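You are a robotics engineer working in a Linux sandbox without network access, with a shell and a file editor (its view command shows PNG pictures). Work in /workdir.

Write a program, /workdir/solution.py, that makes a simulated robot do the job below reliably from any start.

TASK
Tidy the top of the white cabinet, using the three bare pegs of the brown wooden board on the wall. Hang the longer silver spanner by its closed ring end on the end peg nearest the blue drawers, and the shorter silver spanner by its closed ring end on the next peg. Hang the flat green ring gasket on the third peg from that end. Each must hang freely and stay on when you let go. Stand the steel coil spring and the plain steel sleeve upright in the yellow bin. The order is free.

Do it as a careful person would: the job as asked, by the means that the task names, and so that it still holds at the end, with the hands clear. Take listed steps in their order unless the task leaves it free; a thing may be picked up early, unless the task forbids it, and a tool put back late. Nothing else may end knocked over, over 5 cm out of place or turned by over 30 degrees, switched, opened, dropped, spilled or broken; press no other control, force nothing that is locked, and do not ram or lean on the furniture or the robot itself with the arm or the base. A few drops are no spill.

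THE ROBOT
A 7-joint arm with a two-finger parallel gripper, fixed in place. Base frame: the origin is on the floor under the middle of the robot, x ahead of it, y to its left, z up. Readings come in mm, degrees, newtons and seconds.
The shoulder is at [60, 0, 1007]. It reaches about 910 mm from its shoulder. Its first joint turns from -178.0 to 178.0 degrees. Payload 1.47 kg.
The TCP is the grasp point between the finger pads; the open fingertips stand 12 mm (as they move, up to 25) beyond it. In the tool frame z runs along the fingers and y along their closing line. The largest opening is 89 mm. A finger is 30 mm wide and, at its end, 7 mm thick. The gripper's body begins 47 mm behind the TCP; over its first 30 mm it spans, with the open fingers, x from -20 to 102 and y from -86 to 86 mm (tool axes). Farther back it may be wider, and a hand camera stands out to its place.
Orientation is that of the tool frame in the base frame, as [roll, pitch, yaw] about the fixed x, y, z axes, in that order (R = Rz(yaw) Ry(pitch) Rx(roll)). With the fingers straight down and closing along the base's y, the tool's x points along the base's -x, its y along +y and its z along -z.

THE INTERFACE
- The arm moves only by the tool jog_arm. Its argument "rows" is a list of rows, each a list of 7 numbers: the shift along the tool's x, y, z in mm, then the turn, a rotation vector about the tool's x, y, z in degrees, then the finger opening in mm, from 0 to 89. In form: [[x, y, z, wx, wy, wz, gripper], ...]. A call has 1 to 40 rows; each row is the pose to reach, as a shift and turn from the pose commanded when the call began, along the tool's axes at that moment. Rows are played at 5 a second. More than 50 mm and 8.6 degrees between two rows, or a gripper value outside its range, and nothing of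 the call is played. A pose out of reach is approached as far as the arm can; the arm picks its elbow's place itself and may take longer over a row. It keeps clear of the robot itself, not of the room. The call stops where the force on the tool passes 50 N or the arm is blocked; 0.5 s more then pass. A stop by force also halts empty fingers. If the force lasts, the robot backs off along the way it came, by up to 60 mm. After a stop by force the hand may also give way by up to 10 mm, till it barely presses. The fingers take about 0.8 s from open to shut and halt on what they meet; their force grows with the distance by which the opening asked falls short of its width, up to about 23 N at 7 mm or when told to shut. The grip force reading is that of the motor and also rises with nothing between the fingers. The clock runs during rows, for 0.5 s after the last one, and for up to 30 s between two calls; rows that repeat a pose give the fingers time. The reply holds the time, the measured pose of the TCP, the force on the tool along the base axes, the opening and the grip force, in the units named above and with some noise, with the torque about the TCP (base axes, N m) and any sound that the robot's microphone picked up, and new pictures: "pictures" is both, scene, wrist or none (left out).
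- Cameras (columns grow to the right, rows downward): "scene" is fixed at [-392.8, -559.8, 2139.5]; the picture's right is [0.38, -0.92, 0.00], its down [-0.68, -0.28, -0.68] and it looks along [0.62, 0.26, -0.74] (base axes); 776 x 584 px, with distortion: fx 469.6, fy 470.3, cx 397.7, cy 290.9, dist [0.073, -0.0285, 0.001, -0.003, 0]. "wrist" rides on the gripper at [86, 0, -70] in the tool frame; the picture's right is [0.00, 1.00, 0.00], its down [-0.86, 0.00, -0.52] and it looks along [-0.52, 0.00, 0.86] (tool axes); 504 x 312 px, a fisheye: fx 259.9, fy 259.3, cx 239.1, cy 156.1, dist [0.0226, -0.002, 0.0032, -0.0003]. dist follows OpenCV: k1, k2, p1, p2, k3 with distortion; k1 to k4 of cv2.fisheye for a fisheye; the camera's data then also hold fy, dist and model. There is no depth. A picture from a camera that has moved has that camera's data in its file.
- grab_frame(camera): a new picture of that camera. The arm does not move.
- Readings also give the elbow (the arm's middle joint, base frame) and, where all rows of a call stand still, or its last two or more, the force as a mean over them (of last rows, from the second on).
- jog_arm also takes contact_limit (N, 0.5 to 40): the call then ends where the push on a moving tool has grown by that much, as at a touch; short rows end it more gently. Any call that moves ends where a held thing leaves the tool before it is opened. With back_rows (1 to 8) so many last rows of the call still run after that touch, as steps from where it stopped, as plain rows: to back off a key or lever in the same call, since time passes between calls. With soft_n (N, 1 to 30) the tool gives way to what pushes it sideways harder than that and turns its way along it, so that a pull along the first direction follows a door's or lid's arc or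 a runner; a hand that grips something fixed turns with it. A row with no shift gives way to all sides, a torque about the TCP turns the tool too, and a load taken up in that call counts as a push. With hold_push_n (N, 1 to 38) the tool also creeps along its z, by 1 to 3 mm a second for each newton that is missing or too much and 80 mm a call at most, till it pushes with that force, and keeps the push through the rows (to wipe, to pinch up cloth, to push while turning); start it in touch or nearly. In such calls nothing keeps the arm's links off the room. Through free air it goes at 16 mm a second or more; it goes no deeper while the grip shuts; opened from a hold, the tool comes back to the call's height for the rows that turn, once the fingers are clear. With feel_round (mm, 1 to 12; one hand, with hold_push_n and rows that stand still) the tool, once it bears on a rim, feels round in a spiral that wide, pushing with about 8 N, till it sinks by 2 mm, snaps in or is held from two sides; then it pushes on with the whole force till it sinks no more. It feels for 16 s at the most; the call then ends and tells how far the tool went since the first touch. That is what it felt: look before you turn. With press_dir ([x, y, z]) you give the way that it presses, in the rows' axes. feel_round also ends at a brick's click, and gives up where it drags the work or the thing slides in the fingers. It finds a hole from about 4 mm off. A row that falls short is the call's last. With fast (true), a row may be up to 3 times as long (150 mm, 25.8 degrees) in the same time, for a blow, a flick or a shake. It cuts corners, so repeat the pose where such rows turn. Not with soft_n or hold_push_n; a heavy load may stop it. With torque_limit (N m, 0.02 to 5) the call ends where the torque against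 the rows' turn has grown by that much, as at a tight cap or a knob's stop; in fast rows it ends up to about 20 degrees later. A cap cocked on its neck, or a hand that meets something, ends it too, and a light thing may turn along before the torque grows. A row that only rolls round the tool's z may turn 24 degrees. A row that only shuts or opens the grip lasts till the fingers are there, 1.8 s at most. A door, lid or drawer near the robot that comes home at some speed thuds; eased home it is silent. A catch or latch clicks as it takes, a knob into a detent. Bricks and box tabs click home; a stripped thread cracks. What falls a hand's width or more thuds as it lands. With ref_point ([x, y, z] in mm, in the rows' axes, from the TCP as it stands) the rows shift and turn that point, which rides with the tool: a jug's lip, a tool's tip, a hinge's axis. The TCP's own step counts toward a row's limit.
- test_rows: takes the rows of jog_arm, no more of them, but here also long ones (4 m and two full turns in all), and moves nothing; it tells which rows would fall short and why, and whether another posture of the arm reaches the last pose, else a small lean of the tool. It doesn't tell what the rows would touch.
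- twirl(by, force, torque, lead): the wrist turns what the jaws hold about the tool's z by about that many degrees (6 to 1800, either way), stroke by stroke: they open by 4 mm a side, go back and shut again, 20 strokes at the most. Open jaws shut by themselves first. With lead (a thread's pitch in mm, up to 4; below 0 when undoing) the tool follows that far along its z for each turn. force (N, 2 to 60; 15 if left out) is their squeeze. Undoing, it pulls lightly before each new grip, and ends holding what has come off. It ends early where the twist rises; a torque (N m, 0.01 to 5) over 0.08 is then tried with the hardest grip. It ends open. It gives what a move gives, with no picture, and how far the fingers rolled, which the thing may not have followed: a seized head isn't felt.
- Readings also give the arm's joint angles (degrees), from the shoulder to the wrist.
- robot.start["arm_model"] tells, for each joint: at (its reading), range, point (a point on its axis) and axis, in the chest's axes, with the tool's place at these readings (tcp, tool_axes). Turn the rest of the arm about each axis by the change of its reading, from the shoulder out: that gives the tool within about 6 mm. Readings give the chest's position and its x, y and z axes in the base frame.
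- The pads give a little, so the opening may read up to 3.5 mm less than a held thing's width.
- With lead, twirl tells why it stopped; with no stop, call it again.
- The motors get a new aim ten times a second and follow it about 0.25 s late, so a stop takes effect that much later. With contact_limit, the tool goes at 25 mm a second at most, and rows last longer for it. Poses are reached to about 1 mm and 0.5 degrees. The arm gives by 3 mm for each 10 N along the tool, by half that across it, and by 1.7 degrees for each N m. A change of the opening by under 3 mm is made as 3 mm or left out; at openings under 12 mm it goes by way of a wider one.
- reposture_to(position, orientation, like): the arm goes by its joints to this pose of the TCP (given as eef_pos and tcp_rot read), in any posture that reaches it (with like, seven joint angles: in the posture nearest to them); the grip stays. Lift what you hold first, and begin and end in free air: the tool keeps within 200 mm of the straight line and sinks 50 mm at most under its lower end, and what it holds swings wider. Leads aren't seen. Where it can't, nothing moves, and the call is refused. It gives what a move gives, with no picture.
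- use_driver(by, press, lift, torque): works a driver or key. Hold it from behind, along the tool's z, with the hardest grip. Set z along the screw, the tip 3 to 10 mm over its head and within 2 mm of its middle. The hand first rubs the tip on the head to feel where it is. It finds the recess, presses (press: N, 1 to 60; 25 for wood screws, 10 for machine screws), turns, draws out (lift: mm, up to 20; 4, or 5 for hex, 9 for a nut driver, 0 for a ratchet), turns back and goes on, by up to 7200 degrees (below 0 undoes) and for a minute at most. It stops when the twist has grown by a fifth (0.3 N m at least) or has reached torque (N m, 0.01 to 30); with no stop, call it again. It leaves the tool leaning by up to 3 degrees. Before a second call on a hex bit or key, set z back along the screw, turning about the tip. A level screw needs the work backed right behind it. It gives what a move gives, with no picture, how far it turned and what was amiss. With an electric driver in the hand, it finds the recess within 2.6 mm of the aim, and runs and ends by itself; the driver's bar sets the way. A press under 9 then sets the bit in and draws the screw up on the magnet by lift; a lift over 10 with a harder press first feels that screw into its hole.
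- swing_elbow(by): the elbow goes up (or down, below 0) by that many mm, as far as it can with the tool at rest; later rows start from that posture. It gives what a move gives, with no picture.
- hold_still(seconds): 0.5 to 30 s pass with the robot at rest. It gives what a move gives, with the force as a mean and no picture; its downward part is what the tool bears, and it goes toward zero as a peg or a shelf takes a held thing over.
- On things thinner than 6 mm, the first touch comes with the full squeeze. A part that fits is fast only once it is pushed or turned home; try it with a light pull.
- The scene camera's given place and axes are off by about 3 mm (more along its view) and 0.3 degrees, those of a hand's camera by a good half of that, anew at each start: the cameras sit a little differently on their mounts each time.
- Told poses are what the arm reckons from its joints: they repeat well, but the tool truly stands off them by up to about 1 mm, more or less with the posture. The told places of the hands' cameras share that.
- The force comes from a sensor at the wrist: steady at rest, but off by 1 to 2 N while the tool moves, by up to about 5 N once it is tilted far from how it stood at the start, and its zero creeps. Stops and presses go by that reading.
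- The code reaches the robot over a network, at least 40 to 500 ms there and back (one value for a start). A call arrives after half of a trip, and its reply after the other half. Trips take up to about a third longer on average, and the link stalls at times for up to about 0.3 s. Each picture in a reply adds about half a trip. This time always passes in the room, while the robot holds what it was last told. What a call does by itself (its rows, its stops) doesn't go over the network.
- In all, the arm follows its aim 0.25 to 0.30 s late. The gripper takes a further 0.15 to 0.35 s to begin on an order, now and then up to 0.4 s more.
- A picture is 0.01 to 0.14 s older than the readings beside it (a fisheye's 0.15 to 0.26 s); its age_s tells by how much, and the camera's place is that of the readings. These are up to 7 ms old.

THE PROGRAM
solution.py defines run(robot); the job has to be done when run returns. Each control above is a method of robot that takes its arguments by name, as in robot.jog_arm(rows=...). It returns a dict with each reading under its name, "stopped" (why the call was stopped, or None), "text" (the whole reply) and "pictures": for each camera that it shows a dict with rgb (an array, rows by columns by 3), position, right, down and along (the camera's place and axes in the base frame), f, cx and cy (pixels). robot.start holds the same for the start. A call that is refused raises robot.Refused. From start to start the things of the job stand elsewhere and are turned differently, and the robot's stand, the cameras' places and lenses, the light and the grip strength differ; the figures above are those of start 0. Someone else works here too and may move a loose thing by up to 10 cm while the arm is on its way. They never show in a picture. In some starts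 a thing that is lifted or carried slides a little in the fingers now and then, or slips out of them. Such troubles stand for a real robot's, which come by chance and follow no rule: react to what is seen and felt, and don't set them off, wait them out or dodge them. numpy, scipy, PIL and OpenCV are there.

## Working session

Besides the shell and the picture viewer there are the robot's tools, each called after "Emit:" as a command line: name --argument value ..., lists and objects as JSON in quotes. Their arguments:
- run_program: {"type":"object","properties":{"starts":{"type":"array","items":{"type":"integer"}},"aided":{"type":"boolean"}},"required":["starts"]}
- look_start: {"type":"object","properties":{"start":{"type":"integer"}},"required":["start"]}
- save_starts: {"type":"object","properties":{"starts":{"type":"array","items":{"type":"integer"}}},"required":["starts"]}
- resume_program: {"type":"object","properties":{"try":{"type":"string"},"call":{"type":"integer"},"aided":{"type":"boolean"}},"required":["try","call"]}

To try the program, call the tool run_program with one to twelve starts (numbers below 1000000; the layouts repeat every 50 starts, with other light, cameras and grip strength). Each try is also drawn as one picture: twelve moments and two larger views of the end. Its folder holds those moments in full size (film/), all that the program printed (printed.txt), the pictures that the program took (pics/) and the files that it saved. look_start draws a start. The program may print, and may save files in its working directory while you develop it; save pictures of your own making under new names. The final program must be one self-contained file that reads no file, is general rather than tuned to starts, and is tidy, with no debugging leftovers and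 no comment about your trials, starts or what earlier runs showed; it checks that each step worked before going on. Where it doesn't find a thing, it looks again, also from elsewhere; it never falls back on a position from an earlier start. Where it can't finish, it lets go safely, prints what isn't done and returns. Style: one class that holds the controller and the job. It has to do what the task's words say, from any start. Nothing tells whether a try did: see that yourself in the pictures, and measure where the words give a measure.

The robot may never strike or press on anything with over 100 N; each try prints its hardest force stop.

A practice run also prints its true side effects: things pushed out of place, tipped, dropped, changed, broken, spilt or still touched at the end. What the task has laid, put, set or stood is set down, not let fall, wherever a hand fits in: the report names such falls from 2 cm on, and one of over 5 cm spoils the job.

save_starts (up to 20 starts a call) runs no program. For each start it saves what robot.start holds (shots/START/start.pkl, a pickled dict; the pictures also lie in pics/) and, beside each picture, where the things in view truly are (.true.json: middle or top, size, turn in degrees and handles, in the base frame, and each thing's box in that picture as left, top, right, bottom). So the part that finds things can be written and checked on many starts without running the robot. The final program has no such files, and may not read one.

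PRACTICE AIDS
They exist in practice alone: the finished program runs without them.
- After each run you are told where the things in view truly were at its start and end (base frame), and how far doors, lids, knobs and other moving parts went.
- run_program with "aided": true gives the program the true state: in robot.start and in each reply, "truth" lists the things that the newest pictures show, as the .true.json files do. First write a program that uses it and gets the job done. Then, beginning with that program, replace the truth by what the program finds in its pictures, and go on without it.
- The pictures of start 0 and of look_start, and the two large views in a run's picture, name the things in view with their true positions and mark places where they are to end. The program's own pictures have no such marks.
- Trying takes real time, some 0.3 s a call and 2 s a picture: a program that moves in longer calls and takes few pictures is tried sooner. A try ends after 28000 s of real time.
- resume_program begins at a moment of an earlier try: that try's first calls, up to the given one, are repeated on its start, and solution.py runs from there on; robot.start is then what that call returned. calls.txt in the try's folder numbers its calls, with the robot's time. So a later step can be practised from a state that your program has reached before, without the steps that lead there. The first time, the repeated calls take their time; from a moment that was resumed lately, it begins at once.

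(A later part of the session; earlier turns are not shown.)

```bash
cd /workdir; cat src/d_see.py
```

```text
    # ---------------------------------------------------------------- matching outlines to pictures

    def view(self, picture):
        """A picture made ready for matching, with what the hand covers counted as unseen."""
        logs = np.log(cv2.GaussianBlur(picture["rgb"].astype(np.float32), (0, 0), 0.6) + 12)
        view = Record(**picture, logs=logs, tables={}, on_hand=picture["model"] == "fisheye")
        view.doubt = 0 if view.on_hand else 3
        view.depth = np.zeros(logs.shape[:2], np.float32)
        view.depth[2:-2, 2:-2] = np.inf
        return self.hidden(view, placed(hand_balls(round(self.reading["gripper_width"])), *self.pose))

    def camera(self, view):
        """A view's place and axes in the room."""
        axes = self.base_axes @ np.column_stack([view.right, view.down, view.along])
        at = self.base_at + self.base_axes @ view.position
        if view.on_hand:
            return at + axes @ self.mount[:3], axes @ Rotation.from_rotvec(self.mount[3:], degrees=True).as_matrix()
        return at, axes

    def hidden(self, view, balls, nearer=0.0):
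        """The view with whatever is behind these balls, or less than so much before them, counted as unseen."""
        eye, axes = self.camera(view)
        local, depth = (balls[:, :3] - eye) @ axes, np.full_like(view.depth, np.inf)
        distances, (columns, rows) = np.linalg.norm(local, axis=1), pixels(view, local)
        for ball in np.argsort(-distances):
            distance, radius = distances[ball], balls[ball, 3]
            if local[ball, 2] > 0.3 * distance > 0.6 * radius:
                cv2.circle(depth, (round(columns[ball]), round(rows[ball])), round(view.f * radius / distance + 2),
                           distance - radius - nearer, -1)
        return Record(**{**vars(view), "depth": np.minimum(depth, view.depth)})

    def cast(self, view, samples, at, axes):
        """Where samples show in a view for each pose, which way they run, and how much each counts.

        For a round thing only its axis is given; the samples are then turned about it to face the camera.
        """
        eye, camera = self.camera(view)
        if axes.ndim == 2:
            side = unit(np.cross(axes, at - eye) + 1e-9)
            axes = np.stack([np.cross(side, axes), side, axes], -1)
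        kind = np.float32 if len(at) > 1 else float
        to_camera, place = (axes.transpose(0, 2, 1) @ camera).astype(kind), ((at - eye) @ camera).astype(kind)
        point, way, front, back = samples.astype(kind).transpose(1, 0, 2)
        local = point @ to_camera + place[:, None]
        column, row = pixels(view, local)
        right, down = np.subtract(pixels(view, local + way @ to_camera), (column, row))
        height, width = view.depth.shape
        cell = np.clip(row + 0.5, 0, height - 1).astype(int) * width + np.clip(column + 0.5, 0, width - 1).astype(int)
        distance, sight = np.sqrt(np.einsum("nsi,nsi->ns", local, local)), (to_camera @ place[..., None])[..., 0]
        facing = (sight @ front.T + (point * front).sum(1) <= 0) & (sight @ back.T + (point * back).sum(1) >= 0)
        seen = facing & (distance < view.depth.ravel()[cell])
        return Record(column=column, row=row, cell=cell, angle=np.arctan2(down, right), distance=distance[seen],
                      facing=facing, weight=seen * np.minimum(np.hypot(right, down), 1))

    def agreement(self, views, outline, at, axes, slack, wholly=0.0):
        """How well the pictures bear an outline out at each pose, from 0 to 1, if it may be off by the slack (mm).

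        With wholly, edges that should show but are in none of the pictures count so much against it.
        """
        found, weight = np.zeros(len(at)), np.zeros(len(at))
        for look, samples in outline:
            look, play, worth = ("plain", max(slack, RIB_PLAY), RIB_WORTH) if look == "ribbed" else (look, slack, 1)
            shown, facing = np.zeros((2, len(at), len(samples)), np.float32)
            for view in views:
                cast = self.cast(view, samples, at, axes)
                shown += cast.weight
                facing += cast.facing / len(views)
                if len(cast.distance):
                    spread = play * view.f / np.median(cast.distance[::7]) + view.doubt
                    table = edge_table(view, look, max(s for s in (0, 1, 2, 3, 4, 6, 9, 13, 19) if s <= spread + 0.3))
                    clear = table.ravel()[sixteenth(cast.angle) * view.depth.size + cast.cell]
                    found += worth * (cast.weight * clear).sum(1)
            weight += (shown + 0.08 + wholly * facing * (shown == 0)).sum(1)
        return found / weight / 255

    def fit(self, views, outline, place, start, reach, step, beam=40, wholly=0.0, pull=0.0):
        """The values, within reach of the start, that place an outline best, and how well it fits there.

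        place turns rows of values into poses. The search narrows from a grid with the given steps, each of
        which should move the outline by about as many mm as the first. Straying from the start costs up to the pull.
        """
        step = np.array(step, float)
        spans = [np.arange(-count, count + 1) for count in np.round(reach / np.where(step, step, np.inf))]
        grid = np.array(list(product(*spans)))
        around = np.array(list(product(*[(-1, 0, 1) if size else (0,) for size in step])))
        while True:
            values = start + grid * step
            scores = np.concatenate([self.agreement(views, outline, *place(part), 0.6 * step[0], wholly)
                                     for part in np.array_split(values, len(values) // 2000 + 1)])
            scores -= pull * np.minimum(step[0] * np.linalg.norm(grid, axis=1) / 15, 1)
            best = np.argsort(-scores)[:beam]
            if step[0] < 0.3:
                return values[best[0]], scores[best[0]]
            grid = np.unique((2 * grid[best, None] + around).reshape(-1, len(step)), axis=0)
            step, beam = step / 2, max(beam // 2, 6)

    def edge_marks(self, view, look, samples, reach):
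        """The samples of the room that have a clear edge within reach (pixels), with its place and normal."""
        cast = self.cast(view, samples, *AS_IT_IS)
        normals = np.column_stack([-np.sin(cast.angle[0]), np.cos(cast.angle[0])])
        offsets = np.linspace(-reach, reach, 4 * reach + 1)
        spots = np.column_stack([cast.column[0], cast.row[0]])[:, None] + offsets[:, None] * normals[:, None]
        layers = np.broadcast_to(sixteenth(cast.angle).T, spots.shape[:2])
        clear = map_coordinates(edge_table(view, look, 0), [layers, spots[..., 1], spots[..., 0]], float, order=1)
        peak = np.maximum(clear - 0.75 * clear.max(1, keepdims=True), 0) + 1e-9
        peak *= np.abs(offsets - offsets[clear.argmax(1), None]) < 1.6
        marks = (spots * peak[..., None]).sum(1) / peak.sum(1)[:, None]
        weights = np.sqrt(cast.weight[0] * clear.max(1) / 255)
        kept = (weights > 0) & (clear.max(1) > 70)
        return Record(view=view, samples=samples[kept], marks=marks[kept], normals=normals[kept], weights=weights[kept])

    # ---------------------------------------------------------------- finding the room

    def look(self, camera="wrist", at_load=False):
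        """A new view, once the arm is at rest. Unless it is to show the load, what that covers counts as unseen."""
        self.call("hold_still", seconds=0.5)
        view = self.view(self.robot.grab_frame(camera=camera)["pictures"][camera])
        return view if at_load else self.past_load(view)

    def past_load(self, view):
        return self.hidden(view, placed(self.load.hold.balls, *self.pose)) if self.load else view

    def look_down(self, x, y, distance, tilt, swing=0.0):
        """A view of a spot on the top, in a list that is empty if the arm can't get one."""
        target = np.array([x, y, TOP])
        radial = bearing(target - self.base_at)
        leanings = [(radial * part + swing, tilt + off) for off in (0, -10, 10, -20) for part in (0.5, 0, 1, 1.5)]
        return [self.look()] if self.face(target, distance, leanings) else []

    def look_at_pegs(self, azimuth, peg=1):
        """A view of a peg and its neighbours, in a list that is empty if the arm can't get one."""
        target = np.array([-peg * PEG_PITCH, -40, PEG_HEIGHT - 30])
        return [self.look()] if self.face(target, 300, [(azimuth, tilt) for tilt in (82, 75, 100)]) else []

    @property
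    def stand(self):
        """Where the robot stands in the room: x, y and yaw."""
        return np.array([*self.base_at[:2], bearing(self.base_axes[:, 0])])

    @stand.setter
    def stand(self, values):
        self.base_at, self.base_axes = np.array([values[0], values[1], 0.0]), turn(UP, values[2])

    def fit_stand(self, views, outline, start, reach, step, wholly=0.0):
        """Takes the stand from which the room's outline fits best, and tells how well."""
        def place(values):
            axes = self.base_axes @ turns_about(UP, -values[:, 2])
            return self.base_at - (axes[..., :2] @ values[:, :2, None])[..., 0], axes

        self.stand, score = self.fit(views, outline, place, start, reach, (step, step, step / 15), 200, wholly)
        return score

    def find_room(self):
        """Finds where the robot stands: roughly with the fixed camera, then from the board with the hand's."""
        if not any(self.fit_stand([self.look("scene")], furniture_outline(), (-450, -600, 0), (400, 400, 180), 50, 0.5)
                   > 0.18 for _ in range(3)):
            raise Setback("the board, the drawers and the cabinet were not found")
        rough = self.stand
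        for azimuth in (105, 70, 90, 120, 55):
            self.board_views += self.look_at_pegs(azimuth)
            if len(self.board_views) > 1:
                if self.fit_stand(self.board_views, room_outline(), rough, (40, 40, 3), 10) > 0.25:
                    return
                self.stand = rough
        raise Setback("the pegs were not found")

    @property
    def aside(self):
        """How far the hand's camera is taken to look past the fingers' midst, to the right."""
        return self.mount[0] + np.linalg.norm(CAMERA_AT) * np.radians(self.mount[4])

    def see_fingers(self, view):
        """Notes how far the hand's camera truly looks past the fingers' midst, if they are seen clearly."""
        def place(values):
            return at + values @ frame.T, np.broadcast_to(frame, (len(values), 3, 3))

        (at, frame), bare = self.pose, Record(**{**vars(view), "depth": np.full_like(view.depth, np.inf)})
        shift, score = self.fit([bare], finger_outline(self.reading["gripper_width"]), place, (0, 0, 0), 8, (2, 2, 2))
        if score > 0.3:
            self.asides.append(self.aside - shift[1])

    def calibrate(self, views):
        """Adjusts the robot's stand, and how the hand's camera sits, till the room's edges and the fingers agree."""
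        def misses(values):
            self.mount, self.stand = values[:6], values[6:]
            found = [self.mount / (2, 2, 3, 0.25, 0.25, 0.25)]
            if self.asides:
                found.append([(self.aside - np.median(self.asides)) / 0.1])
            for edges in marked:
                cast = self.cast(edges.view, edges.samples, *AS_IT_IS)
                off = ((np.column_stack([cast.column[0], cast.row[0]]) - edges.marks) * edges.normals).sum(1)
                found.append(edges.weights * off / (1 + (off / 0.7) ** 2) ** 0.35)
            return np.concatenate(found)

        for reach in (6, 4, 3, 2):
            marked = [self.edge_marks(view, *part, reach) for view, part in product(views, room_outline())]
            values = least_squares(misses, [*self.mount, *self.stand], max_nfev=6).x
            self.mount, self.stand = values[:6], values[6:]

    # ---------------------------------------------------------------- finding things

    def in_bin(self, points, margin=0.0):
        """Whether points are over the bin's floor, by a margin."""
        if self.bin.at is None:
            return np.zeros(points.shape[:-1], bool)
        offsets = np.abs((points - self.bin.at) @ turn(UP, self.bin.yaw))[..., :2]
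        return (offsets + margin < (BIN.length, BIN.width)).all(-1)

    def floor(self, points):
        """The height of what a thing rests on at these points."""
        return TOP + BIN.wall * self.in_bin(points)

    def locate(self, thing, views, tilt, reach=None, wholly=0.0):
        """A thing's best place in the views: within reach (mm) of where it was, or else anywhere on the top.

        The spring's ends look alike; if it lies, its foot is taken to be the one nearer to where it left the hand.
        """
        ahead = -thing.height / 2 if lies(tilt) else getattr(thing, "span", 0) / 2
        turning = 1.7 if lies(tilt) else 0.5 * (thing.kind in ("spanner", "bin"))
        (low, high), margin = np.array(CABINET)[:, :2], 10 if tilt else 20

        def place(values):
            middle = np.column_stack([np.clip(values[:, :2], low + margin, high - margin), np.full(len(values), TOP)])
            if thing is not self.bin:
                middle[:, 2] = self.floor(middle) + (thing.foot if lies(tilt) else thing.height * bool(tilt))
            return middle + ahead * heading(values[:, 2]), posed(thing, turns_about(UP, values[:, 2]) @ turn(Y, tilt))

        def best(start, reach, step, *how):
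            values, score = self.fit(views, outline_of(thing, bool(tilt)), place, start, reach,
                                     (step, step, turning * step), *how)
            return Record(at=place(values[None])[0][0], yaw=values[2], tilt=tilt, score=score, values=values)

        if reach:
            start = [*(thing.at - ahead * heading(thing.yaw))[:2], thing.yaw]
            return best(start, (reach, reach, min(reach * turning, 50)), max(reach / 5, 3), 40, wholly,
                        0.045 + reach / 2500)
        step = 12 if lies(tilt) else 20 if turning else 8
        found = best([*(low + high) / 2, 0], (*(high - low) / 2, 180), step, 300, 1.0)
        if turning:
            turned = best(found.values + (0, 0, 180), (12, 12, 12 * turning), 3, 40, 1.0)
            if thing is self.spring and thing.left_at is not None:
                return min(found, turned, key=lambda it: np.linalg.norm(it.at - thing.left_at))
            return max(found, turned, key=lambda it: it.score)
        return found

    def unhidden(self, views, thing):
        """The views without what the other things cover or lie close behind."""
        others = [placed(self.thing_balls(other), other.at, axes_of(other)) for other in self.things
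                  if other is not thing and other.at is not None and other.at[2] < TOP + 100]
        others += [[(*patch[:3], 22)] for patch in self.clutter]
        if others:
            views = [self.hidden(view, np.vstack(others) + (0, 0, 0, 6), 30) for view in views]
        if thing is not self.bin and self.bin.at is not None:
            views = [self.hidden(view, placed(bin_balls(), self.bin.at, turn(UP, self.bin.yaw)), 3) for view in views]
        return views

    def coloured_things(self, views):
        """Prisms over the coloured things that the views show on the top. Yellow is the bin or its reflection."""
        low, high = np.array(CABINET)[:, :2]
        cells = np.stack(np.meshgrid(*[np.arange(a, b, 5) for a, b in zip(low, high)]), -1)
        samples = np.zeros((cells.size // 2, 4, 3))
        samples[:, 0, :2], samples[:, 0, 2], samples[:, 1] = cells.reshape(-1, 2), TOP + 15, X
        coloured, seen = np.zeros(len(samples)), np.zeros(len(samples))
        for view in views:
            cast = self.cast(view, samples, *AS_IT_IS)
            visible, tints = cast.weight[0] > 0, np.diff(view.logs).reshape(-1, 2)[cast.cell[0]]
            if visible.any():
                tints = tints - np.median(tints[visible], 0)
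                coloured += visible * (np.linalg.norm(tints, axis=1) > 0.2) * (tints[:, 1] > -0.1)
                seen += visible
        points = samples[:, 0] - UP * 15
        marked = (coloured > 0.7 * seen) & (gaps(points, self.obstacles(["top"])) > 12) & ~self.in_bin(points)
        count, labels = cv2.connectedComponents(np.uint8(marked).reshape(cells.shape[:2]))
        patches = [cv2.minAreaRect(np.float32(cells[labels == label])) for label in range(1, count)
                   if (labels == label).sum() >= 6]
        return [prism((*middle, TOP + 18), (*np.divide(size, 2), 18), yaw, 20) for middle, size, yaw in patches]

    def search(self, thing, views):
        """Finds a thing on the top; a tube may stand, either way up, or lie. A doubtful place gets a closer look."""
        for distance, swing in ((260, 0), (300, 25), (None, None)):
            open_views = self.unhidden(views, thing)
            found = self.locate(thing, open_views, 0)
            if thing is self.sleeve and thing.left_at is not None:
                found = max(found, self.locate(thing, open_views, 180), key=lambda it: it.score)
            if found.score < thing.clear and thing.kind == "tube":
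                found = max(found, self.locate(thing, open_views, thing.lying), key=lambda it: it.score)
            if found.score >= thing.clear or not distance:
                break
            views += self.look_down(*found.values[:2], distance, 50, swing)
        if found.score > (0.85 - 0.05 * self.vain_surveys) * thing.clear:
            thing.at, thing.yaw, thing.tilt = found.at, found.yaw, found.tilt
        thing.done = thing.done and thing.at is not None and not thing.tilt and self.in_bin(thing.at)

    def survey(self):
        """Looks over the top, from other places each time, and finds all that lies or stands there."""
        sought = [thing for thing in (self.bin, self.gasket, self.long, self.short, self.sleeve, self.spring)
                  if not (self.load and self.load.thing is thing or thing.done and thing.kind != "tube")]
        for thing in sought:
            thing.at = None
        self.clutter, views = [], []
        for station in STATIONS:
            change = self.random.uniform(-1, 1, 5) * (20, 20, 0, 5, 15) * bool(self.surveys)
            for view in self.look_down(*change + (*station, 0)):
                views.append(view)
                if len(self.asides) < 5 and not self.load:
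                    self.see_fingers(view)
        self.surveys += 1
        self.calibrate(self.board_views + views)
        for thing in sought:
            if thing.kind not in ("bin", "gasket") and not self.clutter:
                self.clutter = self.coloured_things(self.unhidden(views, None))
            self.search(thing, views)
        self.stale = False
        missing = [thing for thing in sought if thing.at is None and thing.kind in ("spanner", "gasket")]
        for view, thing in product(self.look_at_pegs(self.random.uniform(70, 110)) if missing else (), missing):
            thing.done = self.seen_done(thing, view)

    def see_again(self, thing, within=8.0, view=None):
        """Looks from where the hand is whether a thing is still within so many mm of its place, and notes it anew."""
        views = self.unhidden([view or self.look()], thing)
        found = self.locate(thing, views, thing.tilt, 100 if thing is self.bin else within + 7)
        if found.score < 0.7 * thing.clear or np.linalg.norm(found.at - thing.at) > within:
            self.stale = True
            raise Setback(f"the {thing.name} is not seen where it was")
        if thing is not self.bin:
            thing.at, thing.yaw = found.at, found.yaw

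    def see_around(self, thing):
        """Looks whether a thing that is to be taken, and all that stands near the hand, is still in its place.

        A neighbour counts as moved only if it is clearly seen elsewhere, and only at the first two attempts.
        """
        view = self.look()
        self.see_again(thing, view=view)
        for other in (self.bin, self.sleeve, self.spring) if thing.misses < 3 else ():
            if other is thing or other.at is None or other.tilt or np.linalg.norm(other.at - self.pose[0]) > 330:
                continue
            found = self.locate(other, self.unhidden([view], other), 0, 100, 0.2)
            if found.score > 0.75 * other.clear and np.linalg.norm(found.at - other.at) > 25:
                self.stale = True
                raise Setback(f"the {other.name} has been moved")

    def see_load(self, view):
        """Takes the hold that a flat load is seen to be in, if it is seen clearly, and tells whether it was."""
        (at, frame), thing, hold = self.pose, self.load.thing, self.load.first_hold
        pads = np.array([0, 0, fingertip(self.load.width) - 3])

        def in_tool(values):
            shifts, turns = np.minimum(values[:, :3], (99, 99, 3)), turns_about(Y, values[:, 3])
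            return pads + shifts - turns @ (pads + hold.offset @ hold.frame), turns @ hold.frame.T

        def place(values):
            middles, axes = in_tool(values)
            return at + middles @ frame.T, frame @ axes

        reach = (24, 2 * (self.load.tries > 1), 12, 30)
        values, score = self.fit([view], outline_of(thing), place, (0, 0, 1, 0), reach, (3, 2, 3, 2), 150, 0.2, 0.03)
        if score > 0.7 * thing.clear:
            (middle,), (axes,) = in_tool(values[None])
            self.load.hold = self.hold_of(thing, -middle @ axes, axes.T, hold.width)
        return score > 0.7 * thing.clear

    def see_slide(self, view):
        """Tells whether a tube is seen to have slid down in the fingers; it then has to be taken anew.

        Its top is the widest ring that shows clearly. If none does, it has turned as well.
        """
        (at, frame), thing, hold = self.pose, self.load.thing, self.load.hold
        axes, slides = frame @ hold.frame.T, np.arange(-4, 43, 2.0)
        shifts = np.array(list(product(-slides, np.arange(-6, 6.1, 0.75), np.arange(-2, 2.1, 0.5))))[:, (1, 2, 0)]
        scores = self.agreement([view], [("plain", arc(UP * (thing.height - 1), thing.outer, 36))],
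                                at + (shifts - hold.offset) @ axes.T, np.tile(axes[:, 2], (len(shifts), 1)), 0)
        scores = scores.reshape(len(slides), -1).max(1)
        slide = slides[np.argmax(scores > 0.7 * scores.max())] if scores.max() > 0.37 else 20
        if slide > 11:
            self.load.hold = self.hold_of(thing, hold.offset + UP * slide, hold.frame, hold.width)
            self.load.later = self.load.first_hold
        return slide > 11

    def see_tip(self, view, peg):
        """Notes where a peg's tip is seen, if it is seen clearly."""
        def place(values):
            return values, np.broadcast_to(np.eye(3), (len(values), 3, 3))

        tip, score = self.fit([view], [("plain", peg_outline())], place, PEG_TIPS[peg], (4, 0, 4), (1, 0, 1))
        if score > 0.3:
            self.tips[peg] = tip

    def seen_done(self, thing, view):
        """Whether a view shows a thing hanging on its peg, or standing in the bin; if so, notes its place."""
        def place(values):
            axes = turns_about(Y, values[:, 1]) @ turns_about(UP, values[:, 2]) @ turns_about(X, values[:, 3])
            axes = axes @ aim(-Y, UP)
            rest = PEG_TIPS[thing.peg] * X + values[:, :1] * Y + UP * (PEG_HEIGHT + PEG_RADIUS)
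            return rest - axes @ (thing.inner, 0, thing.height / 2), axes

        if thing.kind == "tube":
            found = self.locate(thing, self.unhidden([view], thing), 0, 15, 0.5)
            at, seen = found.at, found.score > 0.9 * thing.clear and self.in_bin(found.at)
        else:
            values, score = self.fit([view], outline_of(thing), place, (-40, 0, 0, 0), (36, 6, 32, 4), (6, 3, 8, 4),
                                     100, 0.5)
            at, seen = place(values[None])[0][0], score > 0.7 * thing.clear
        if seen:
            thing.at = at
        return seen

    def confirm(self, things):
        """Checks that things are where they belong: from here, and then from elsewhere. Any other is a setback."""
        view = self.look()
        doubtful = [thing for thing in things if not self.seen_done(thing, view)]
        for thing, swing in product(list(doubtful), (0, -20, 20)):
            if thing in doubtful:
                for view in (self.look_down(*thing.at[:2], 260, 45, swing) if thing.kind == "tube"
                             else self.look_at_pegs(90 + swing, thing.peg)):
                    doubtful = [other for other in doubtful if not self.seen_done(other, view)]
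        for thing in doubtful:
            if thing.kind != "tube":
                thing.done = False
        if doubtful:
            raise Setback(f"the {doubtful[0].name} is not seen where it belongs")
```

```bash
cd /workdir; cat src/f_job.py
```

```text
    # ---------------------------------------------------------------- taking and setting down

    def renewed_path(self, way, at, axes):
        """The path of a way once its place has been seen anew, checked from where the arm stands."""
        for option in self.options(way.thing, way.hold, [(at, axes, 0)], self.slack_of(way.thing)):
            path = self.way_out(option)[0]
            if (path and self.hand_gap(in_steps([self.pose, path[0]], 10, 8), option.parts[0],
                                       option.prisms).min() >= LEAST_GAP
                    and self.best_posture([self.pose] + path, self.obstacles([way.thing.name]), self.joints[None])):
                return path
        return [(point + at - way.at, frame) for point, frame in way.path]

    def go_in(self, path, heights, watch, stride=None):
        """Follows a path down to some heights above its end, and tells what is left of it. The way back is noted.

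        At each height, or else after each stride (cm), watch is called; it may end the way there.
        """
        steps = in_steps([self.pose] + path, 10, 8)
        self.way_back = [self.pose] + steps
        stops = [next(n for n, (at, _) in enumerate(steps) if at[2] < path[-1][0][2] + height + 5)
                 for height in heights]
        stops = range(stops[-1] % stride, stops[-1] + 1, stride) if stride else stops
        for first, last in zip([0, *stops], stops):
            if self.jog(steps[first:last + 1], feel=8):
                self.stale = True
                raise Setback("the hand touched something on its way in")
            if watch():
                break
        return steps[last + 1:]

    def back_out(self):
        """Takes the noted way back into the open, from the part of it where the hand is."""
        if self.way_back:
            nearest = np.argmin([np.linalg.norm(at - self.pose[0]) for at, _ in self.way_back])
            self.jog(self.way_back[:max(nearest, 1)][::-1])
            self.way_back = []

    def keep_inward(self):
        """Bends the way back, if there is room, so that a load from near an edge is lifted well over the top."""
        at, (low, high), prisms = self.pose[0], np.array(CABINET), self.obstacles(["top"])
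        inward = np.clip(at, low + 120, high - (0, 120, 0)) - at
        for part in (1, 0.5) if inward[:2].any() else ():
            way = [(point + inward * (part, part, 0) * np.clip((point[2] - at[2] - 10) / 40, 0, 1), frame)
                   for point, frame in self.way_back[::-1]]
            steps = in_steps([self.pose] + way, 15, 8)
            gap = self.hand_gap(steps, self.carried_balls(), prisms)
            if gap.min() > min(GOOD_GAP, gap[0] - 1) and self.best_posture(way, prisms, self.joints[None]):
                self.way_back = steps[::-1]
                return

    def take(self, plan):
        """Picks a thing up by the planned hold and lifts it into the open."""
        thing, hold = plan.thing, plan.hold
        way = self.way_to_take(thing, hold)
        shifted, turned = (way.at - thing.at) @ axes_of(thing), axes_of(thing).T @ way.axes

        def placing():
            return thing.at + axes_of(thing) @ shifted, axes_of(thing) @ turned

        thing.misses += 1
        self.travel(way.joints)
        self.grip(hold.opening)
        self.see_around(thing)
        self.go_in(self.renewed_path(way, *placing()), (50, 10), lambda: self.see_around(thing))
        source, axes = placing()
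        at, frame = source + axes @ hold.offset, axes @ hold.frame
        if thing.kind == "tube":
            if self.jog([(at, frame)], feel=6):
                raise Setback(f"the fingers touched something beside the {thing.name}")
        else:
            self.jog([(at + UP * 8, frame)])
            if not self.jog([(at - UP * 5, frame)], step=2.5, feel=4) or self.pose[0][2] > at[2] + 3.5:
                raise Setback(f"the fingertips did not meet the top beside the {thing.name}")
        if not hold.width:
            return self.drag(way, plan.later)
        width = self.grip(hold.width - SQUEEZE, press=6 * (thing.kind != "tube"))
        if abs(width - hold.width) > 5:
            self.grip(hold.opening)
            raise Setback(f"the fingers shut to {width:.0f} mm at the {thing.name}")
        self.load = Record(thing=thing, hold=hold, first_hold=hold, later=plan.later, width=width,
                           sources=[(source, axes, 0)], tries=0)
        thing.at, thing.takes = None, thing.takes + 1
        self.keep_inward()
        self.back_out()
        thing.misses = 0
        if thing.kind == "tube" and not thing.tilt:
            self.see_slide(self.look(at_load=True))
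        elif thing.kind != "tube" and not plan.later:
            self.see_load(self.look(at_load=True))

    def drag(self, hooked, final_hold):
        """Pulls the gasket along the top, by the fingertips in its hole, to where it can be taken."""
        thing, way = hooked.thing, self.way_to_park(hooked.thing, hooked.hold, final_hold, hooked)
        if not way:
            raise Setback(f"no free spot was found for the {thing.name}")
        self.way_back = in_steps(way.path[:1] + way.path, 10, 8)
        self.shift((way.at - thing.at) * (1, 1, 0), step=8, press=3)
        thing.at = way.at
        self.back_out()
        self.see_again(thing, 30)

    def open_hand(self):
        """Opens the hand. What has slipped may still hang on a finger, or round both; it is then the load again."""
        lost, self.lost = self.lost, None
        caught = bool(lost) and self.grip(0) > 1.2
        if not caught:
            self.grip(89)
        elif self.reading["gripper_width"] > 20:
            self.grip(self.reading["gripper_width"] - SQUEEZE + 2)
        width = self.reading["gripper_width"]
        if lost and width < 2 * self.gasket.inner:
            first = lost.first_hold
            hold = self.hold_of(lost.thing, first.offset * (1, 0, 1) + UP * DANGLE, first.frame, width)
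            hold.balls[:, 3] += 20
            hold.opening, hold.dangle, self.stale = first.opening * caught, DANGLE, False
            self.load = Record(thing=lost.thing, hold=hold, first_hold=first, later=lost.later or first, width=width,
                               sources=[], tries=0)

    def set_down(self, way, height, watch=lambda: None, stride=None):
        """Lowers the load, from the height on gently, till the surface bears it; lets go and draws back."""
        thing, (at, frame) = way.thing, way.path[-1]
        self.travel(way.joints)
        watch()
        rest = self.go_in(way.path, (height,), watch, stride)
        if not self.jog(rest + [(at - UP * (30 + way.hold.dangle), frame)], step=2.5, feel=3):
            raise Setback(f"the {thing.name} met nothing where it was to stand")
        self.load = None
        thing.at = thing.left_at = way.at + (self.pose[0] - at) * (1, 1, 0)
        thing.yaw = bearing(way.axes[:, 1]) - 90
        thing.tilt = thing.lying if way.axes[2, 2] < 0.5 else 0.0
        self.grip(way.hold.opening)
        self.back_out()

    def park(self):
        """Sets the load down in the open, or else where it was taken from."""
        thing, hold = self.load.thing, self.load.hold
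        way = (self.way_to_park(thing, hold, self.load.later or self.load.first_hold, Record(at=self.pose[0]))
               or self.best_way(self.options(thing, hold, self.load.sources, 6)))
        if not way:
            raise Setback(f"no free spot was found for the {thing.name}")
        self.set_down(way, 45)
        self.see_again(thing, 25)

    def stand_in_bin(self):
        """Takes the load into the bin in short strides, since a load that slides down would shove the bin along.

        If it has slid once it is within the walls, it is set down there all the same.
        """
        def watch():
            view = self.look(at_load=True)
            slid, (at, frame) = self.see_slide(view), self.pose
            if slid and not self.in_bin(at - frame @ (hold.offset @ hold.frame), thing.foot):
                raise Setback(f"the {thing.name} has slid down in the fingers")
            self.see_again(self.bin, 12, self.past_load(view))
            return slid

        thing, hold = self.load.thing, self.load.hold
        way = self.bin.at is not None and self.best_way(self.options(thing, hold, self.bin_placings(thing), 2))
        if not way:
            raise Setback(f"no clear way leads into the bin with the {thing.name}")
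        self.set_down(way, 20, watch, 4)
        thing.done = True
        self.confirm([thing])

    # ---------------------------------------------------------------- hanging

    def aim_at_peg(self, with_tip):
        """The path that threads the load from here, by how its ring and the peg's tip are seen to lie."""
        thing, view = self.load.thing, self.look(at_load=True)
        if not self.see_load(view):
            raise Setback(f"the ring of the {thing.name} is not seen in the hand")
        if with_tip:
            self.see_tip(view, thing.peg)
        way = self.way_to_thread(thing, self.load.hold, self.joints[None])
        if not way:
            raise Setback(f"the arm can't thread the {thing.name} from where it stands")
        return way.path[1:]

    def hang(self):
        """Threads the load's ring onto its peg, lowers it till the peg bears it, lets go and draws back."""
        thing = self.load.thing
        way = self.way_to_thread(thing, self.load.hold)
        if not way:
            raise Setback(f"the arm can't bring the {thing.name} to its peg")
        self.travel(way.joints)
        self.settle(self.aim_at_peg(False)[0])
        path = self.aim_at_peg(True)
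        self.way_back = path[:1] + in_steps(path, 4, 8)
        self.settle(path[1])
        if self.jog(path[2:], step=4, feel=5):
            raise Setback(f"the {thing.name} caught on its peg")
        if not self.shift(-UP * (thing.inner + 7), step=2, feel=2):
            raise Setback(f"the peg did not bear the {thing.name}")
        hold, self.load, self.way_back = self.load.hold, None, []
        thing.at, thing.done = self.tips[thing.peg] + (0, 45, -11 - thing.inner), True
        self.grip(hold.opening)
        self.shift(-Y * 110, step=20)
        self.confirm([thing])

    # ---------------------------------------------------------------- the job

    def put_away(self):
        self.load.tries += 1
        if self.load.later or self.load.tries > 3:
            self.park()
        elif self.load.thing.kind == "tube":
            self.stand_in_bin()
        else:
            self.hang()

    def take_next(self):
        """Takes up the next thing. One that has been taken up several times in vain has to wait for the others."""
        left = [thing for thing in self.things if not thing.done]
        ready = [thing for thing in left if thing.at is not None and thing.misses < MOST_MISSES
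                 and (thing.kind != "tube" or self.bin.at is not None)]
        plan = (self.next_plan([thing for thing in ready if thing.takes < 3])
                or self.next_plan([thing for thing in ready if thing.takes >= 3]))
        self.vain_surveys = 0 if plan else self.vain_surveys + 1
        if not plan:
            raise Setback(f"the {left[0].name} " + ("is not found" if left[0].at is None else "can't be taken"))
        self.take(plan)

    def tidy(self):
        """Works till all is seen to be done, and tells whether it was. After a setback the top is surveyed anew."""
        setbacks = 0
        for _ in range(4 * MOST_SETBACKS):
            try:
                self.back_out()
                if self.stale and not self.load:
                    self.open_hand()
                if self.stale:
                    self.survey()
                if self.load:
                    self.put_away()
                elif not all(thing.done for thing in self.things):
                    self.take_next()
                else:
                    self.confirm(self.things)
                    return True
            except (Setback, self.robot.Refused) as setback:
                print(f"Setback: {setback}.")
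                self.stale = self.stale or not self.load
                setbacks += 1
                if setbacks == MOST_SETBACKS or self.vain_surveys == MOST_VAIN_SURVEYS:
                    break
        return False

    def let_go(self):
        """Brings the hand into the open and sets down what it holds."""
        for _ in range(3):
            try:
                self.back_out()
                if self.load:
                    self.park()
            except (Setback, self.robot.Refused) as setback:
                print(f"Setback: {setback}.")

    def run(self):
        try:
            self.find_room()
            finished = self.tidy()
        except (Setback, self.robot.Refused) as setback:
            print(f"Setback: {setback}.")
            finished = False
        self.let_go()
        for thing in self.things:
            if not thing.done:
                place = "standing in the bin" if thing.kind == "tube" else "hanging on its peg"
                print(f"Not done: the {thing.name} is not {place}.")
        print("All is done." if finished else "The job could not be seen through.")


def run(robot):
    Tidier(robot).run()
```

```bash
cd /workdir; cat src/e_plan.py; sed -n 108,140p src/c_motion.py | head -5; sed -n 78,112p src/c_motion.py; cat dev/off.py | head -40; cat /tmp/ed.py
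```

```text
    # ---------------------------------------------------------------- choosing holds and places

    @staticmethod
    def thing_balls(thing):
        """Balls that fill a thing, in its own frame."""
        if thing.kind == "tube":
            ring = heading(np.arange(0, 360, 30))
            levels = [(thing.foot, 4)] + [(thing.outer, z) for z in np.linspace(14, thing.height - 4, 5)]
            return np.vstack([np.column_stack([(radius - 4) * ring + UP * z, np.full(12, 4.5)])
                              for radius, z in levels])
        ring = np.column_stack([(thing.outer - 3) * heading(np.arange(0, 360, 15)) + UP * 3, np.full(24, 4)])
        if thing.kind == "gasket":
            return ring
        return np.vstack([ring, ring - (thing.span, 0, 0, 0), capsule((0, 0, 3), (-thing.span, 0, 3), 8)])

    def hold_of(self, thing, offset, frame, width, cost=0.0, final=True):
        """A hold is the tool's pose in a thing's frame. A final one also serves to put the thing away."""
        balls = placed(self.thing_balls(thing), -offset @ frame, frame.T)
        return Record(offset=offset, frame=frame, width=width, opening=round(width + 16), balls=balls, cost=cost,
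                      final=final, lying=False, dangle=0.0, skew=(np.zeros(3), np.eye(3)))

    def lying_hold(self, thing, tilt, roll):
        """A hold on a lying tube. Unless the hand can stand the tube up by it, it can only lay it elsewhere."""
        frame, lying = leaning(0, tilt) @ turn(UP, roll), tilt > (45 if roll else 75)
        if abs(roll) == 90:
            spot, depth, width = thing.height / 2, fingertip(thing.height) - 4, thing.height
        elif tilt > 135:
            spot, depth, width = 12, 14, 2 * thing.foot
        else:
            spot, depth, width = 26 if roll and tilt > 100 else thing.height - 20, 14, thing.width
        hold = self.hold_of(thing, UP * spot - frame[:, 2] * depth, frame, width,
                            abs(tilt - 65) / 10 + PARKING_COST * lying, not lying and not roll)
        hold.lying = lying
        return hold

    def tight_hold(self, thing):
        """A random hold for a lying tube that has little room: shallow, narrow and askew. Shutting turns the tube."""
        draw = self.random.uniform
        roll, skew = self.random.choice((0, 180, 90, -90), p=(0.35, 0.35, 0.15, 0.15)), draw(-30, 30) * draw(0.3, 1)
        if abs(roll) == 90:
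            tilt, spot, width, axis, spread = 90, thing.height / 2, thing.height, heading(draw(0, 180)), 0.35
        else:
            spot = draw(12 + 3 * (thing.foot - thing.outer), thing.height - 12)
            tilt, width, axis, spread = draw(40, 140), thing.width, X, 0.8
        frame, turned = leaning(0, tilt) @ turn(UP, roll), turn(axis, skew)
        hold = self.hold_of(thing, UP * spot - frame[:, 2] * (fingertip(width) - 4), frame, width,
                            2 * PARKING_COST + abs(skew) / 5, False)
        hold.opening, hold.lying = min(round(width + spread * abs(skew) + 10), 89), True
        hold.skew = spot * (UP - turned @ UP), turned
        return hold

    def hook(self, thing, tilt):
        """The fingertips in the gasket's hole, to drag it by; a leaning hand can't lift so thin a ring."""
        frame = leaning(0, tilt)
        return self.hold_of(thing, -15 * X - frame @ (-15, 0, fingertip(16)), frame, 0, 3 + 0.15 * tilt, False)

    def holds(self, thing):
        """The ways to hold a thing."""
        found = []

        def add(spot, azimuth, tilt, on_pad, cost, final):
            frame = leaning(azimuth, tilt)
            found.append(self.hold_of(thing, spot - frame @ on_pad, frame, thing.width, cost, final))

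        if thing.kind == "tube":
            for tilt, (below_top, on_pad, cost) in product((12, 22, 29, 35, 40, 45, 50, 56, 65), UPRIGHT_HOLDS):
                add(UP * (thing.height - below_top), 0, tilt, on_pad, cost + tilt / 8, True)
            found += [self.lying_hold(thing, *angles) for angles in LYING_HOLDS if thing.tilt]
            return found + [self.tight_hold(thing) for _ in range(TIGHT_HOLDS) if lies(thing.tilt)]
        tip = UP * fingertip(thing.width + 16)
        corner = tip - 15 * X
        if thing.kind == "gasket":
            for side in (-1, 1):
                add(Y * side * (thing.inner + thing.outer - 3) / 2, 0, 0, tip, 0, True)
            return found + [self.hook(thing, tilt) for tilt in (0, 15, 25, 35, 45, 55)]
        add(-X * thing.hold, 0, 0, tip, 0, True)
        for off, azimuth, tilt in product((0, -20, 20), (0, 180), (0, 10, 20, 30, 40)):
            add(-X * (thing.balance + off), azimuth, tilt, corner if tilt else tip, 0.3 * tilt + abs(off) / 5, False)
        return found

    def placings(self, thing, at, yaws, merit=0.0):
        """A thing's frames at a spot, with their merits. A round thing can be taken as turned in any way."""
        radial = bearing(at - self.base_at - self.base_axes @ self.pivots[0])
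        if thing.kind == "tube":
            return [(at, turn(UP, radial + off), merit - abs(off) / 30) for off in yaws]
        return [(at, turn(UP, yaw), merit) for yaw in yaws]

    def resting(self, thing):
        """The placings of a thing where it is. A lying tube may be taken as rolled, and the spring from either end."""
        if not lies(thing.tilt):
            yaws = {"tube": (0, -10, 10, -20, 20, -30, 30, -40, 40, -55, 55), "gasket": range(0, 360, 30),
                    "spanner": [thing.yaw]}
            return [(at, axes @ turn(X, thing.tilt), merit)
                    for at, axes, merit in self.placings(thing, thing.at, yaws[thing.kind])]
        axes = axes_of(thing)
        ends = [(thing.at, axes, 0), (thing.at + axes[:, 2] * thing.height, axes * (1, -1, -1), -2 * PARKING_COST)]
        return [(at, frame @ turn(UP, roll), merit - abs(roll) / 15)
                for at, frame, merit in ends[:1 + (thing is self.spring)] for roll in range(-70, 71, 10)]

    def bin_placings(self, thing):
        """Places in the bin, with the less merit the more they take from what is still to go in."""
        axes, other = turn(UP, self.bin.yaw), self.spring if thing is self.sleeve else self.sleeve
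        spots = np.array([self.bin.at + axes @ (along, across, BIN.wall)
                          for along, across in product((-58, -30, 0, 30, 58), (-28, 0, 28))])
        placings = [self.placings(thing, at, (0, -15, 15, -30, 30, -45, 45)) for at in spots]
        if other.done:
            return sum(placings, [])
        hopes = np.zeros(len(spots))
        for hold in filter(lambda hold: hold.final, self.holds(other)):
            for option in self.options(other, hold, sum(placings, []), 2):
                spot = np.argmin(np.linalg.norm(spots - option.at, axis=1))
                hopes[spot] = max(hopes[spot], option.hope)
        found = []
        for at, turned in zip(spots, placings):
            left = hopes - 0.6 * np.maximum(85 - np.linalg.norm(spots - at, axis=1), 0)
            found += [(at, frame, merit + left.max() - hopes.max()) for at, frame, merit in turned]
        return found

    def options(self, thing, hold, placings, slack):
        """The tool's poses for a hold at these placings, best first, with the merit that each may hope for."""
        prisms, hand = self.obstacles([thing.name, "top"]), hand_balls(hold.opening)
        parts, found = (hand, hold.balls - (0, 0, 0, slack)), []
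        for at, axes, merit in placings:
            pose = at + axes @ hold.offset, axes @ hold.frame
            stretch = np.linalg.norm(self.wrist(pose)) - REACH
            if stretch < 0 and (thing.kind != "tube" or pose[0][2] + (hand @ (*pose[1][2], -1.5)).min()
                                > self.floor(at) + LEAST_GAP):
                found.append(Record(thing=thing, hold=hold, at=at, axes=axes, pose=pose, parts=parts, prisms=prisms,
                                    merit=merit - hold.cost, hope=GOOD_GAP - 3 - 0.25 * max(stretch + 25, 0),
                                    gap=GOOD_GAP))
        for balls in parts:
            for option, gap in zip(found, self.hand_gap([o.pose for o in found], balls, prisms) if found else ()):
                option.gap = min(gap, option.gap)
            found = [option for option in found if option.gap >= LEAST_GAP]
        for option in found:
            option.hope += option.merit + 2 * option.gap
        return sorted(found, key=lambda option: -option.hope)

    def way_out(self, option):
        """The roomiest path up and back from an option's pose into the open, told from its far end, and its gap.

        Past a tube, the fingers move in the plane of their pads.
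        """
        (at, frame), rise, back = option.pose, UP, -X
        if option.thing.kind == "tube":
            level = unit(np.cross(frame[:, 1], UP))
            rise, back = np.cross(level, frame[:, 1]), -level * np.copysign(1, level @ (frame[:, 2] + 0.2 * X))
        shifts = np.array([[rise * up / rise[2] + back * away for away in range(0, 241, 12)]
                           for up in range(10, 101, 10)])
        poses = [(at + shift, frame) for shift in shifts.reshape(-1, 3)]
        gap = np.min([self.hand_gap(poses, balls, option.prisms) for balls in option.parts], 0).reshape(len(shifts), -1)
        toll = np.where(gap < LEAST_GAP, np.inf, np.maximum(2 * GOOD_GAP - gap, 0) ** 3 / 100 + 1)
        toll += (shifts @ back) * (100 - shifts[..., 2]) / 20000
        cost, before = {(0, 0): toll[0, 0]}, {}
        for cell in list(np.ndindex(toll.shape))[1:]:
            near = [(cell[0] - up, cell[1] - away) for up, away in ((1, 1), (1, 0), (0, 1))]
            before[cell] = min(near, key=lambda other: cost.get(other, np.inf))
            cost[cell] = cost.get(before[cell], np.inf) + toll[cell]
        cells = [min((cell for cell in cost if cell[0] == len(toll) - 1), key=lambda cell: cost[cell] + 5 * toll[cell])]
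        if np.isinf(cost[cells[0]]):
            return None, 0
        while cells[-1] in before:
            cells.append(before[cells[-1]])
        points = np.array([at + shifts[cell] for cell in cells] + [at])
        corners = [True, *(np.abs(np.diff(points, 2, axis=0)).sum(1) > 1), True]
        return [(point, frame) for point in points[corners]], min(option.gap, *(gap[cell] for cell in cells))

    def best_way(self, options, tries=5):
        """The best of the options, with its path and the posture to start it from; None if none has both."""
        best = None
        for count, option in enumerate(options[:4 * tries]):
            if best and (option.hope - 1 < best.merit or count >= tries):
                break
            path, gap = self.way_out(option)
            if not path or best and option.hope - 1 - 2 * (option.gap - gap) < best.merit:
                continue
            posture = self.best_posture(path, self.obstacles([option.thing.name]))
            if posture and (not best or option.merit + 2 * gap + posture.merit > best.merit):
                best = Record(**{**vars(option), "path": path, "joints": posture.joints,
                                 "merit": option.merit + 2 * gap + posture.merit})
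        return best

    def slack_of(self, thing):
        """By how much a resting thing counts as thinner, so that what it lies close to doesn't bar taking it."""
        gap = self.hand_gap([(thing.at, axes_of(thing))], self.thing_balls(thing), self.obstacles([thing.name, "top"]))
        return max(11 if thing.tilt else 6, LEAST_GAP + 3 - gap[0])

    def ways_to_take(self, thing, hold):
        shift, turned = hold.skew
        placings = [(at + axes @ shift, axes @ turned, merit) for at, axes, merit in self.resting(thing)]
        return self.options(thing, hold, placings, self.slack_of(thing))

    def way_to_take(self, thing, hold):
        return self.best_way(self.ways_to_take(thing, hold))

    def way_to_thread(self, thing, hold, starts=None):
        """The way that takes a held ring over its peg's lip, round the bend and along the shank.

        The tighter the ring is, the more it leans to the lip; the wide gasket goes straight over it.
        The way begins with the fingers raised, so that a load which slides goes deeper into them.
        """
        ring, axes = (UP * thing.height / 2 - hold.offset) @ hold.frame, hold.frame.T @ leaning(0, 0)
        tip, prisms = self.tips[thing.peg], self.obstacles([("peg", thing.peg), thing.name])
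        bend = tip + LIP_WAY * PEG_LIP
        course = np.array([tip - LIP_WAY * 24 - Y * 10, tip - LIP_WAY * 24, tip - LIP_WAY * 9,
                           bend + UP * 0.5, bend + Y * 12, bend + Y * 30])
        if thing.kind == "gasket":
            course = bend + GASKET_COURSE
        best = None
        for rank, pitch in enumerate(thing.pitches):
            angles = (min(pitch, -10), *[pitch] * 4, np.clip(pitch, -7, 3))
            frames = [facing_board(angle) @ axes.T for angle in angles]
            path = [(at - frame @ ring, frame) for at, frame in zip(course, frames)]
            posture = self.best_posture(path if starts is None else [self.pose] + path, prisms, starts)
            if posture and (not best or 2 * GOOD_GAP + posture.merit - 1.5 * rank > best.merit):
                best = Record(path=path, joints=posture.joints, merit=2 * GOOD_GAP + posture.merit - 1.5 * rank)
            if best and best.merit > 3 * GOOD_GAP - 6:
                break
        return best

    def can_drag(self, way, spot):
        """Whether the gasket, hooked by this way, can be pulled straight back to a spot."""
        pull = [way.pose, (way.pose[0] + spot - way.at, way.pose[1])]
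        passes = (self.hand_gap(in_steps(pull, 8, 8), balls, way.prisms) for balls in way.parts)
        return ((spot - way.at) @ way.axes[:, 0] < -20 and all(gap.min() > min(GOOD_GAP, gap[0] - 1) for gap in passes)
                and self.best_posture(way.path + pull[1:], self.obstacles([way.thing.name]), way.joints[None]))

    def way_to_park(self, thing, hold, final_hold, source):
        """The way to set a thing down in the open, near a source, where it can be taken anew by the final hold.

        A tube that can't be stood up by this hold is laid so that it can be by the next.
        """
        placings, final_hold = [], self.lying_hold(thing, 65, 0) if hold.lying else final_hold
        for x, y in product(range(-140, 141, 40), range(-1120, -639, 40)):
            at = np.array([x, y, TOP])
            if thing.kind == "spanner":
                turned = self.placings(thing, at, [yaw for yaw in thing.yaw + np.arange(-90, 91, 30)
                                                   if inside_top(at - thing.span * heading(yaw)) > 10])
            elif hold.lying:
                turned = [(at + UP * thing.foot, axes @ turn(Y, thing.lying), merit)
                          for _, axes, merit in self.placings(thing, at, range(-150, 181, 30))]
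            elif hold.width:
                turned = self.placings(thing, at, (0, -30, 30, -60, 60, -90, 90))
            else:
                turned = [(at, source.axes.copy(), 0)] if self.can_drag(source, at) else []
            placings += [(at, axes, merit - np.linalg.norm(at - source.at) / 60) for at, axes, merit in turned]
        again = {id(option.axes): option for option in self.options(thing, final_hold, placings, -15)
                 if option.gap == GOOD_GAP}
        options = [option for option in self.options(thing, hold, placings, -15) if id(option.axes) in again]
        ways = []
        for option in options[:40]:
            both = self.best_way([option]), self.best_way([again[id(option.axes)]])
            if all(both):
                ways.append((min(both[0].merit + hold.cost, both[1].merit + final_hold.cost), both[0]))
                if ways[-1][0] > EASY or len(ways) > 10:
                    break
        return max(ways, key=lambda entry: entry[0])[1] if ways else None

    def plan(self, thing):
        """How to take a thing: by a final hold if that is roomy enough, or else to park it first. None if it can't.

        The more often the hand has missed it, the more the choice of the hold varies.
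        """
        holds = self.holds(thing)
        for hold in holds:
            hold.cost += self.random.uniform(0, 4 * thing.misses)
        placings = self.bin_placings(thing) if thing.kind == "tube" else None
        options = {}
        for number, hold in enumerate(holds):
            options["take", number] = self.ways_to_take(thing, hold)
            options["finish", number] = placings and hold.final and self.options(thing, hold, placings, 2)

        def hope(step, number):
            if step == "finish" and not placings:
                return 3 * GOOD_GAP if holds[number].final else -np.inf
            return options[step, number][0].hope if options[step, number] else -np.inf

        @cache
        def merit(step, number):
            if step == "finish" and not placings:
                way = self.way_to_thread(thing, holds[number])
            else:
                way = self.best_way(options[step, number])
            return way.merit if way else -np.inf

        def best(*steps):
            most, chosen = -np.inf, None
            for hoped, number in sorted(((min(hope(step, n) for step in steps), n) for n in range(len(holds))),
                                        reverse=True):
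                if hoped - 2 > most and all(merit(step, number) > most for step in steps):
                    most, chosen = min(merit(step, number) for step in steps), number
            return most, chosen

        direct, only = best("take", "finish")
        for _ in range(5 if direct < EASY else 0):
            (taking, first), (finishing, final) = best("take"), best("finish")
            staged = min(taking, finishing) - PARKING_COST
            if staged <= direct:
                break
            if self.way_to_park(thing, holds[first], holds[final], self.way_to_take(thing, holds[first])):
                return Record(thing=thing, hold=holds[first], later=holds[final], merit=staged)
            options["take", first] = []
        return None if only is None else Record(thing=thing, hold=holds[only], later=None, merit=direct)

    def next_plan(self, things):
        """The plan for the first thing that is easy to do, or else the best one."""
        plans = []
        for thing in things:
            plans.append(self.plan(thing))
            if plans[-1] and plans[-1].merit > EASY - 6 * (thing.kind != "tube"):
                return plans[-1]
        return max(filter(None, plans), key=lambda plan: plan.merit, default=None)
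                + 0.01 * np.abs(joints[..., 4]))

    # ---------------------------------------------------------------- keeping clear

    def obstacles(self, without=()):
                break
            axes = np.einsum("knij,kj->nki", turns[:7], self.axes)
            pivots = np.einsum("knij,kj->nki", turns[:7], self.pivots) + shifts[:7].transpose(1, 0, 2)
            effect = np.concatenate([np.cross(axes, at[:, None] - pivots), 200 * axes], 2)
            weights = np.linalg.solve(effect.transpose(0, 2, 1) @ effect + 50 * np.eye(6), error[..., None])
            step = np.degrees(effect @ weights)[..., 0]
            step /= np.maximum(1, np.abs(step).max(1, keepdims=True) / 20)
            joints = np.clip(joints + step, self.limits[:, 0] + 9, self.limits[:, 1] - 9)
        return joints, reached

    def wrist(self, pose):
        """Where the wrist is for a pose of the tool: from the shoulder, in the base's axes."""
        return self.base_axes.T @ (pose[0] - 247 * pose[1][:, 2] - self.base_at) - self.pivots[1]

    def postures(self, pose):
        """Different postures that reach the pose with the elbow up."""
        wrist = self.wrist(pose)
        if np.linalg.norm(wrist) > REACH:
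            return np.zeros((0, 7))
        seeds = [(bearing(wrist) + swing, lean, -swing, 85, 0, 60, roll)
                 for swing, lean, roll in product((0, -45, 45), (-25, 30), (-125, 0, 125))]
        joints, reached = self.solve(np.array(seeds), pose, 25)
        joints = joints[reached]
        return joints[np.unique(np.round(joints / 20), axis=0, return_index=True)[1]]

    def strain(self, joints):
        """How awkward each posture is: near a joint's end, twisted, or straight in the shoulder or the wrist."""
        room = np.minimum(joints - self.limits[:, 0], self.limits[:, 1] - joints)
        return (0.3 * np.maximum(25 - room, 0).sum(-1) + 0.15 * np.maximum(25 - joints[..., 5], 0)
                + 0.1 * np.maximum(8 - np.abs(joints[..., 1]), 0) + 0.03 * np.abs(joints[..., 2])
                + 0.01 * np.abs(joints[..., 4]))

    # ---------------------------------------------------------------- keeping clear

    def obstacles(self, without=()):
import sys,time,pickle,json,warnings; warnings.simplefilter('ignore')
sys.path.insert(0,'/workdir/dev')
import numpy as np, glob
from ov import load as load_shot
np.set_printoptions(precision=0,suppress=True,linewidth=200)
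def source(): return ''.join(open(f).read() for f in sorted(glob.glob('/workdir/src/[a-z]_*.py')))
open('/workdir/dev/main.py','w').write(source())
from main import *
NAMES={'long':'twenty-two millimeter ring spanner','short':'fourteen millimeter ring spanner','gasket':'ring gasket','sleeve':'sleeve for shrinking','spring':'seal spring','bin':'yellow parts bin'}
def set_room(t,O,W):
    t.base_axes=W.T.copy(); t.base_at=-W.T@(O+W[:,1]*40)
def true_pose(t,key,th):
    c=t.base_at+t.base_axes@np.array(th['centre']); yaw=th['yaw']+bearing(t.base_axes[:,0]); z=th['foot_top_z'][0]
    c[2]=z
    if key=='long': yaw+=180; c=c+heading(yaw)*123.3
    if key=='short': yaw+=180; c=c+heading(yaw)*83.7
    if key=='bin': yaw-=90; c=c+heading(yaw)*4
    return c,(yaw+180)%360-180
def make(i):
    st,T,O,W=load_shot(i)
    t=Tidier(Record(start=st)); set_room(t,O,W)
    for k,n in NAMES.items():
        th=getattr(t,k); th.at,th.yaw=true_pose(t,k,T[n])
    t.stale=False
    return t
import re
def sub(f,a,b,n=1):
    p='/workdir/src/'+f; s=open(p).read()
    assert s.count(a)>=1,(f,a)
    assert n==0 or s.count(a)==n,(f,a,s.count(a))
    open(p,'w').write(s.replace(a,b))
```

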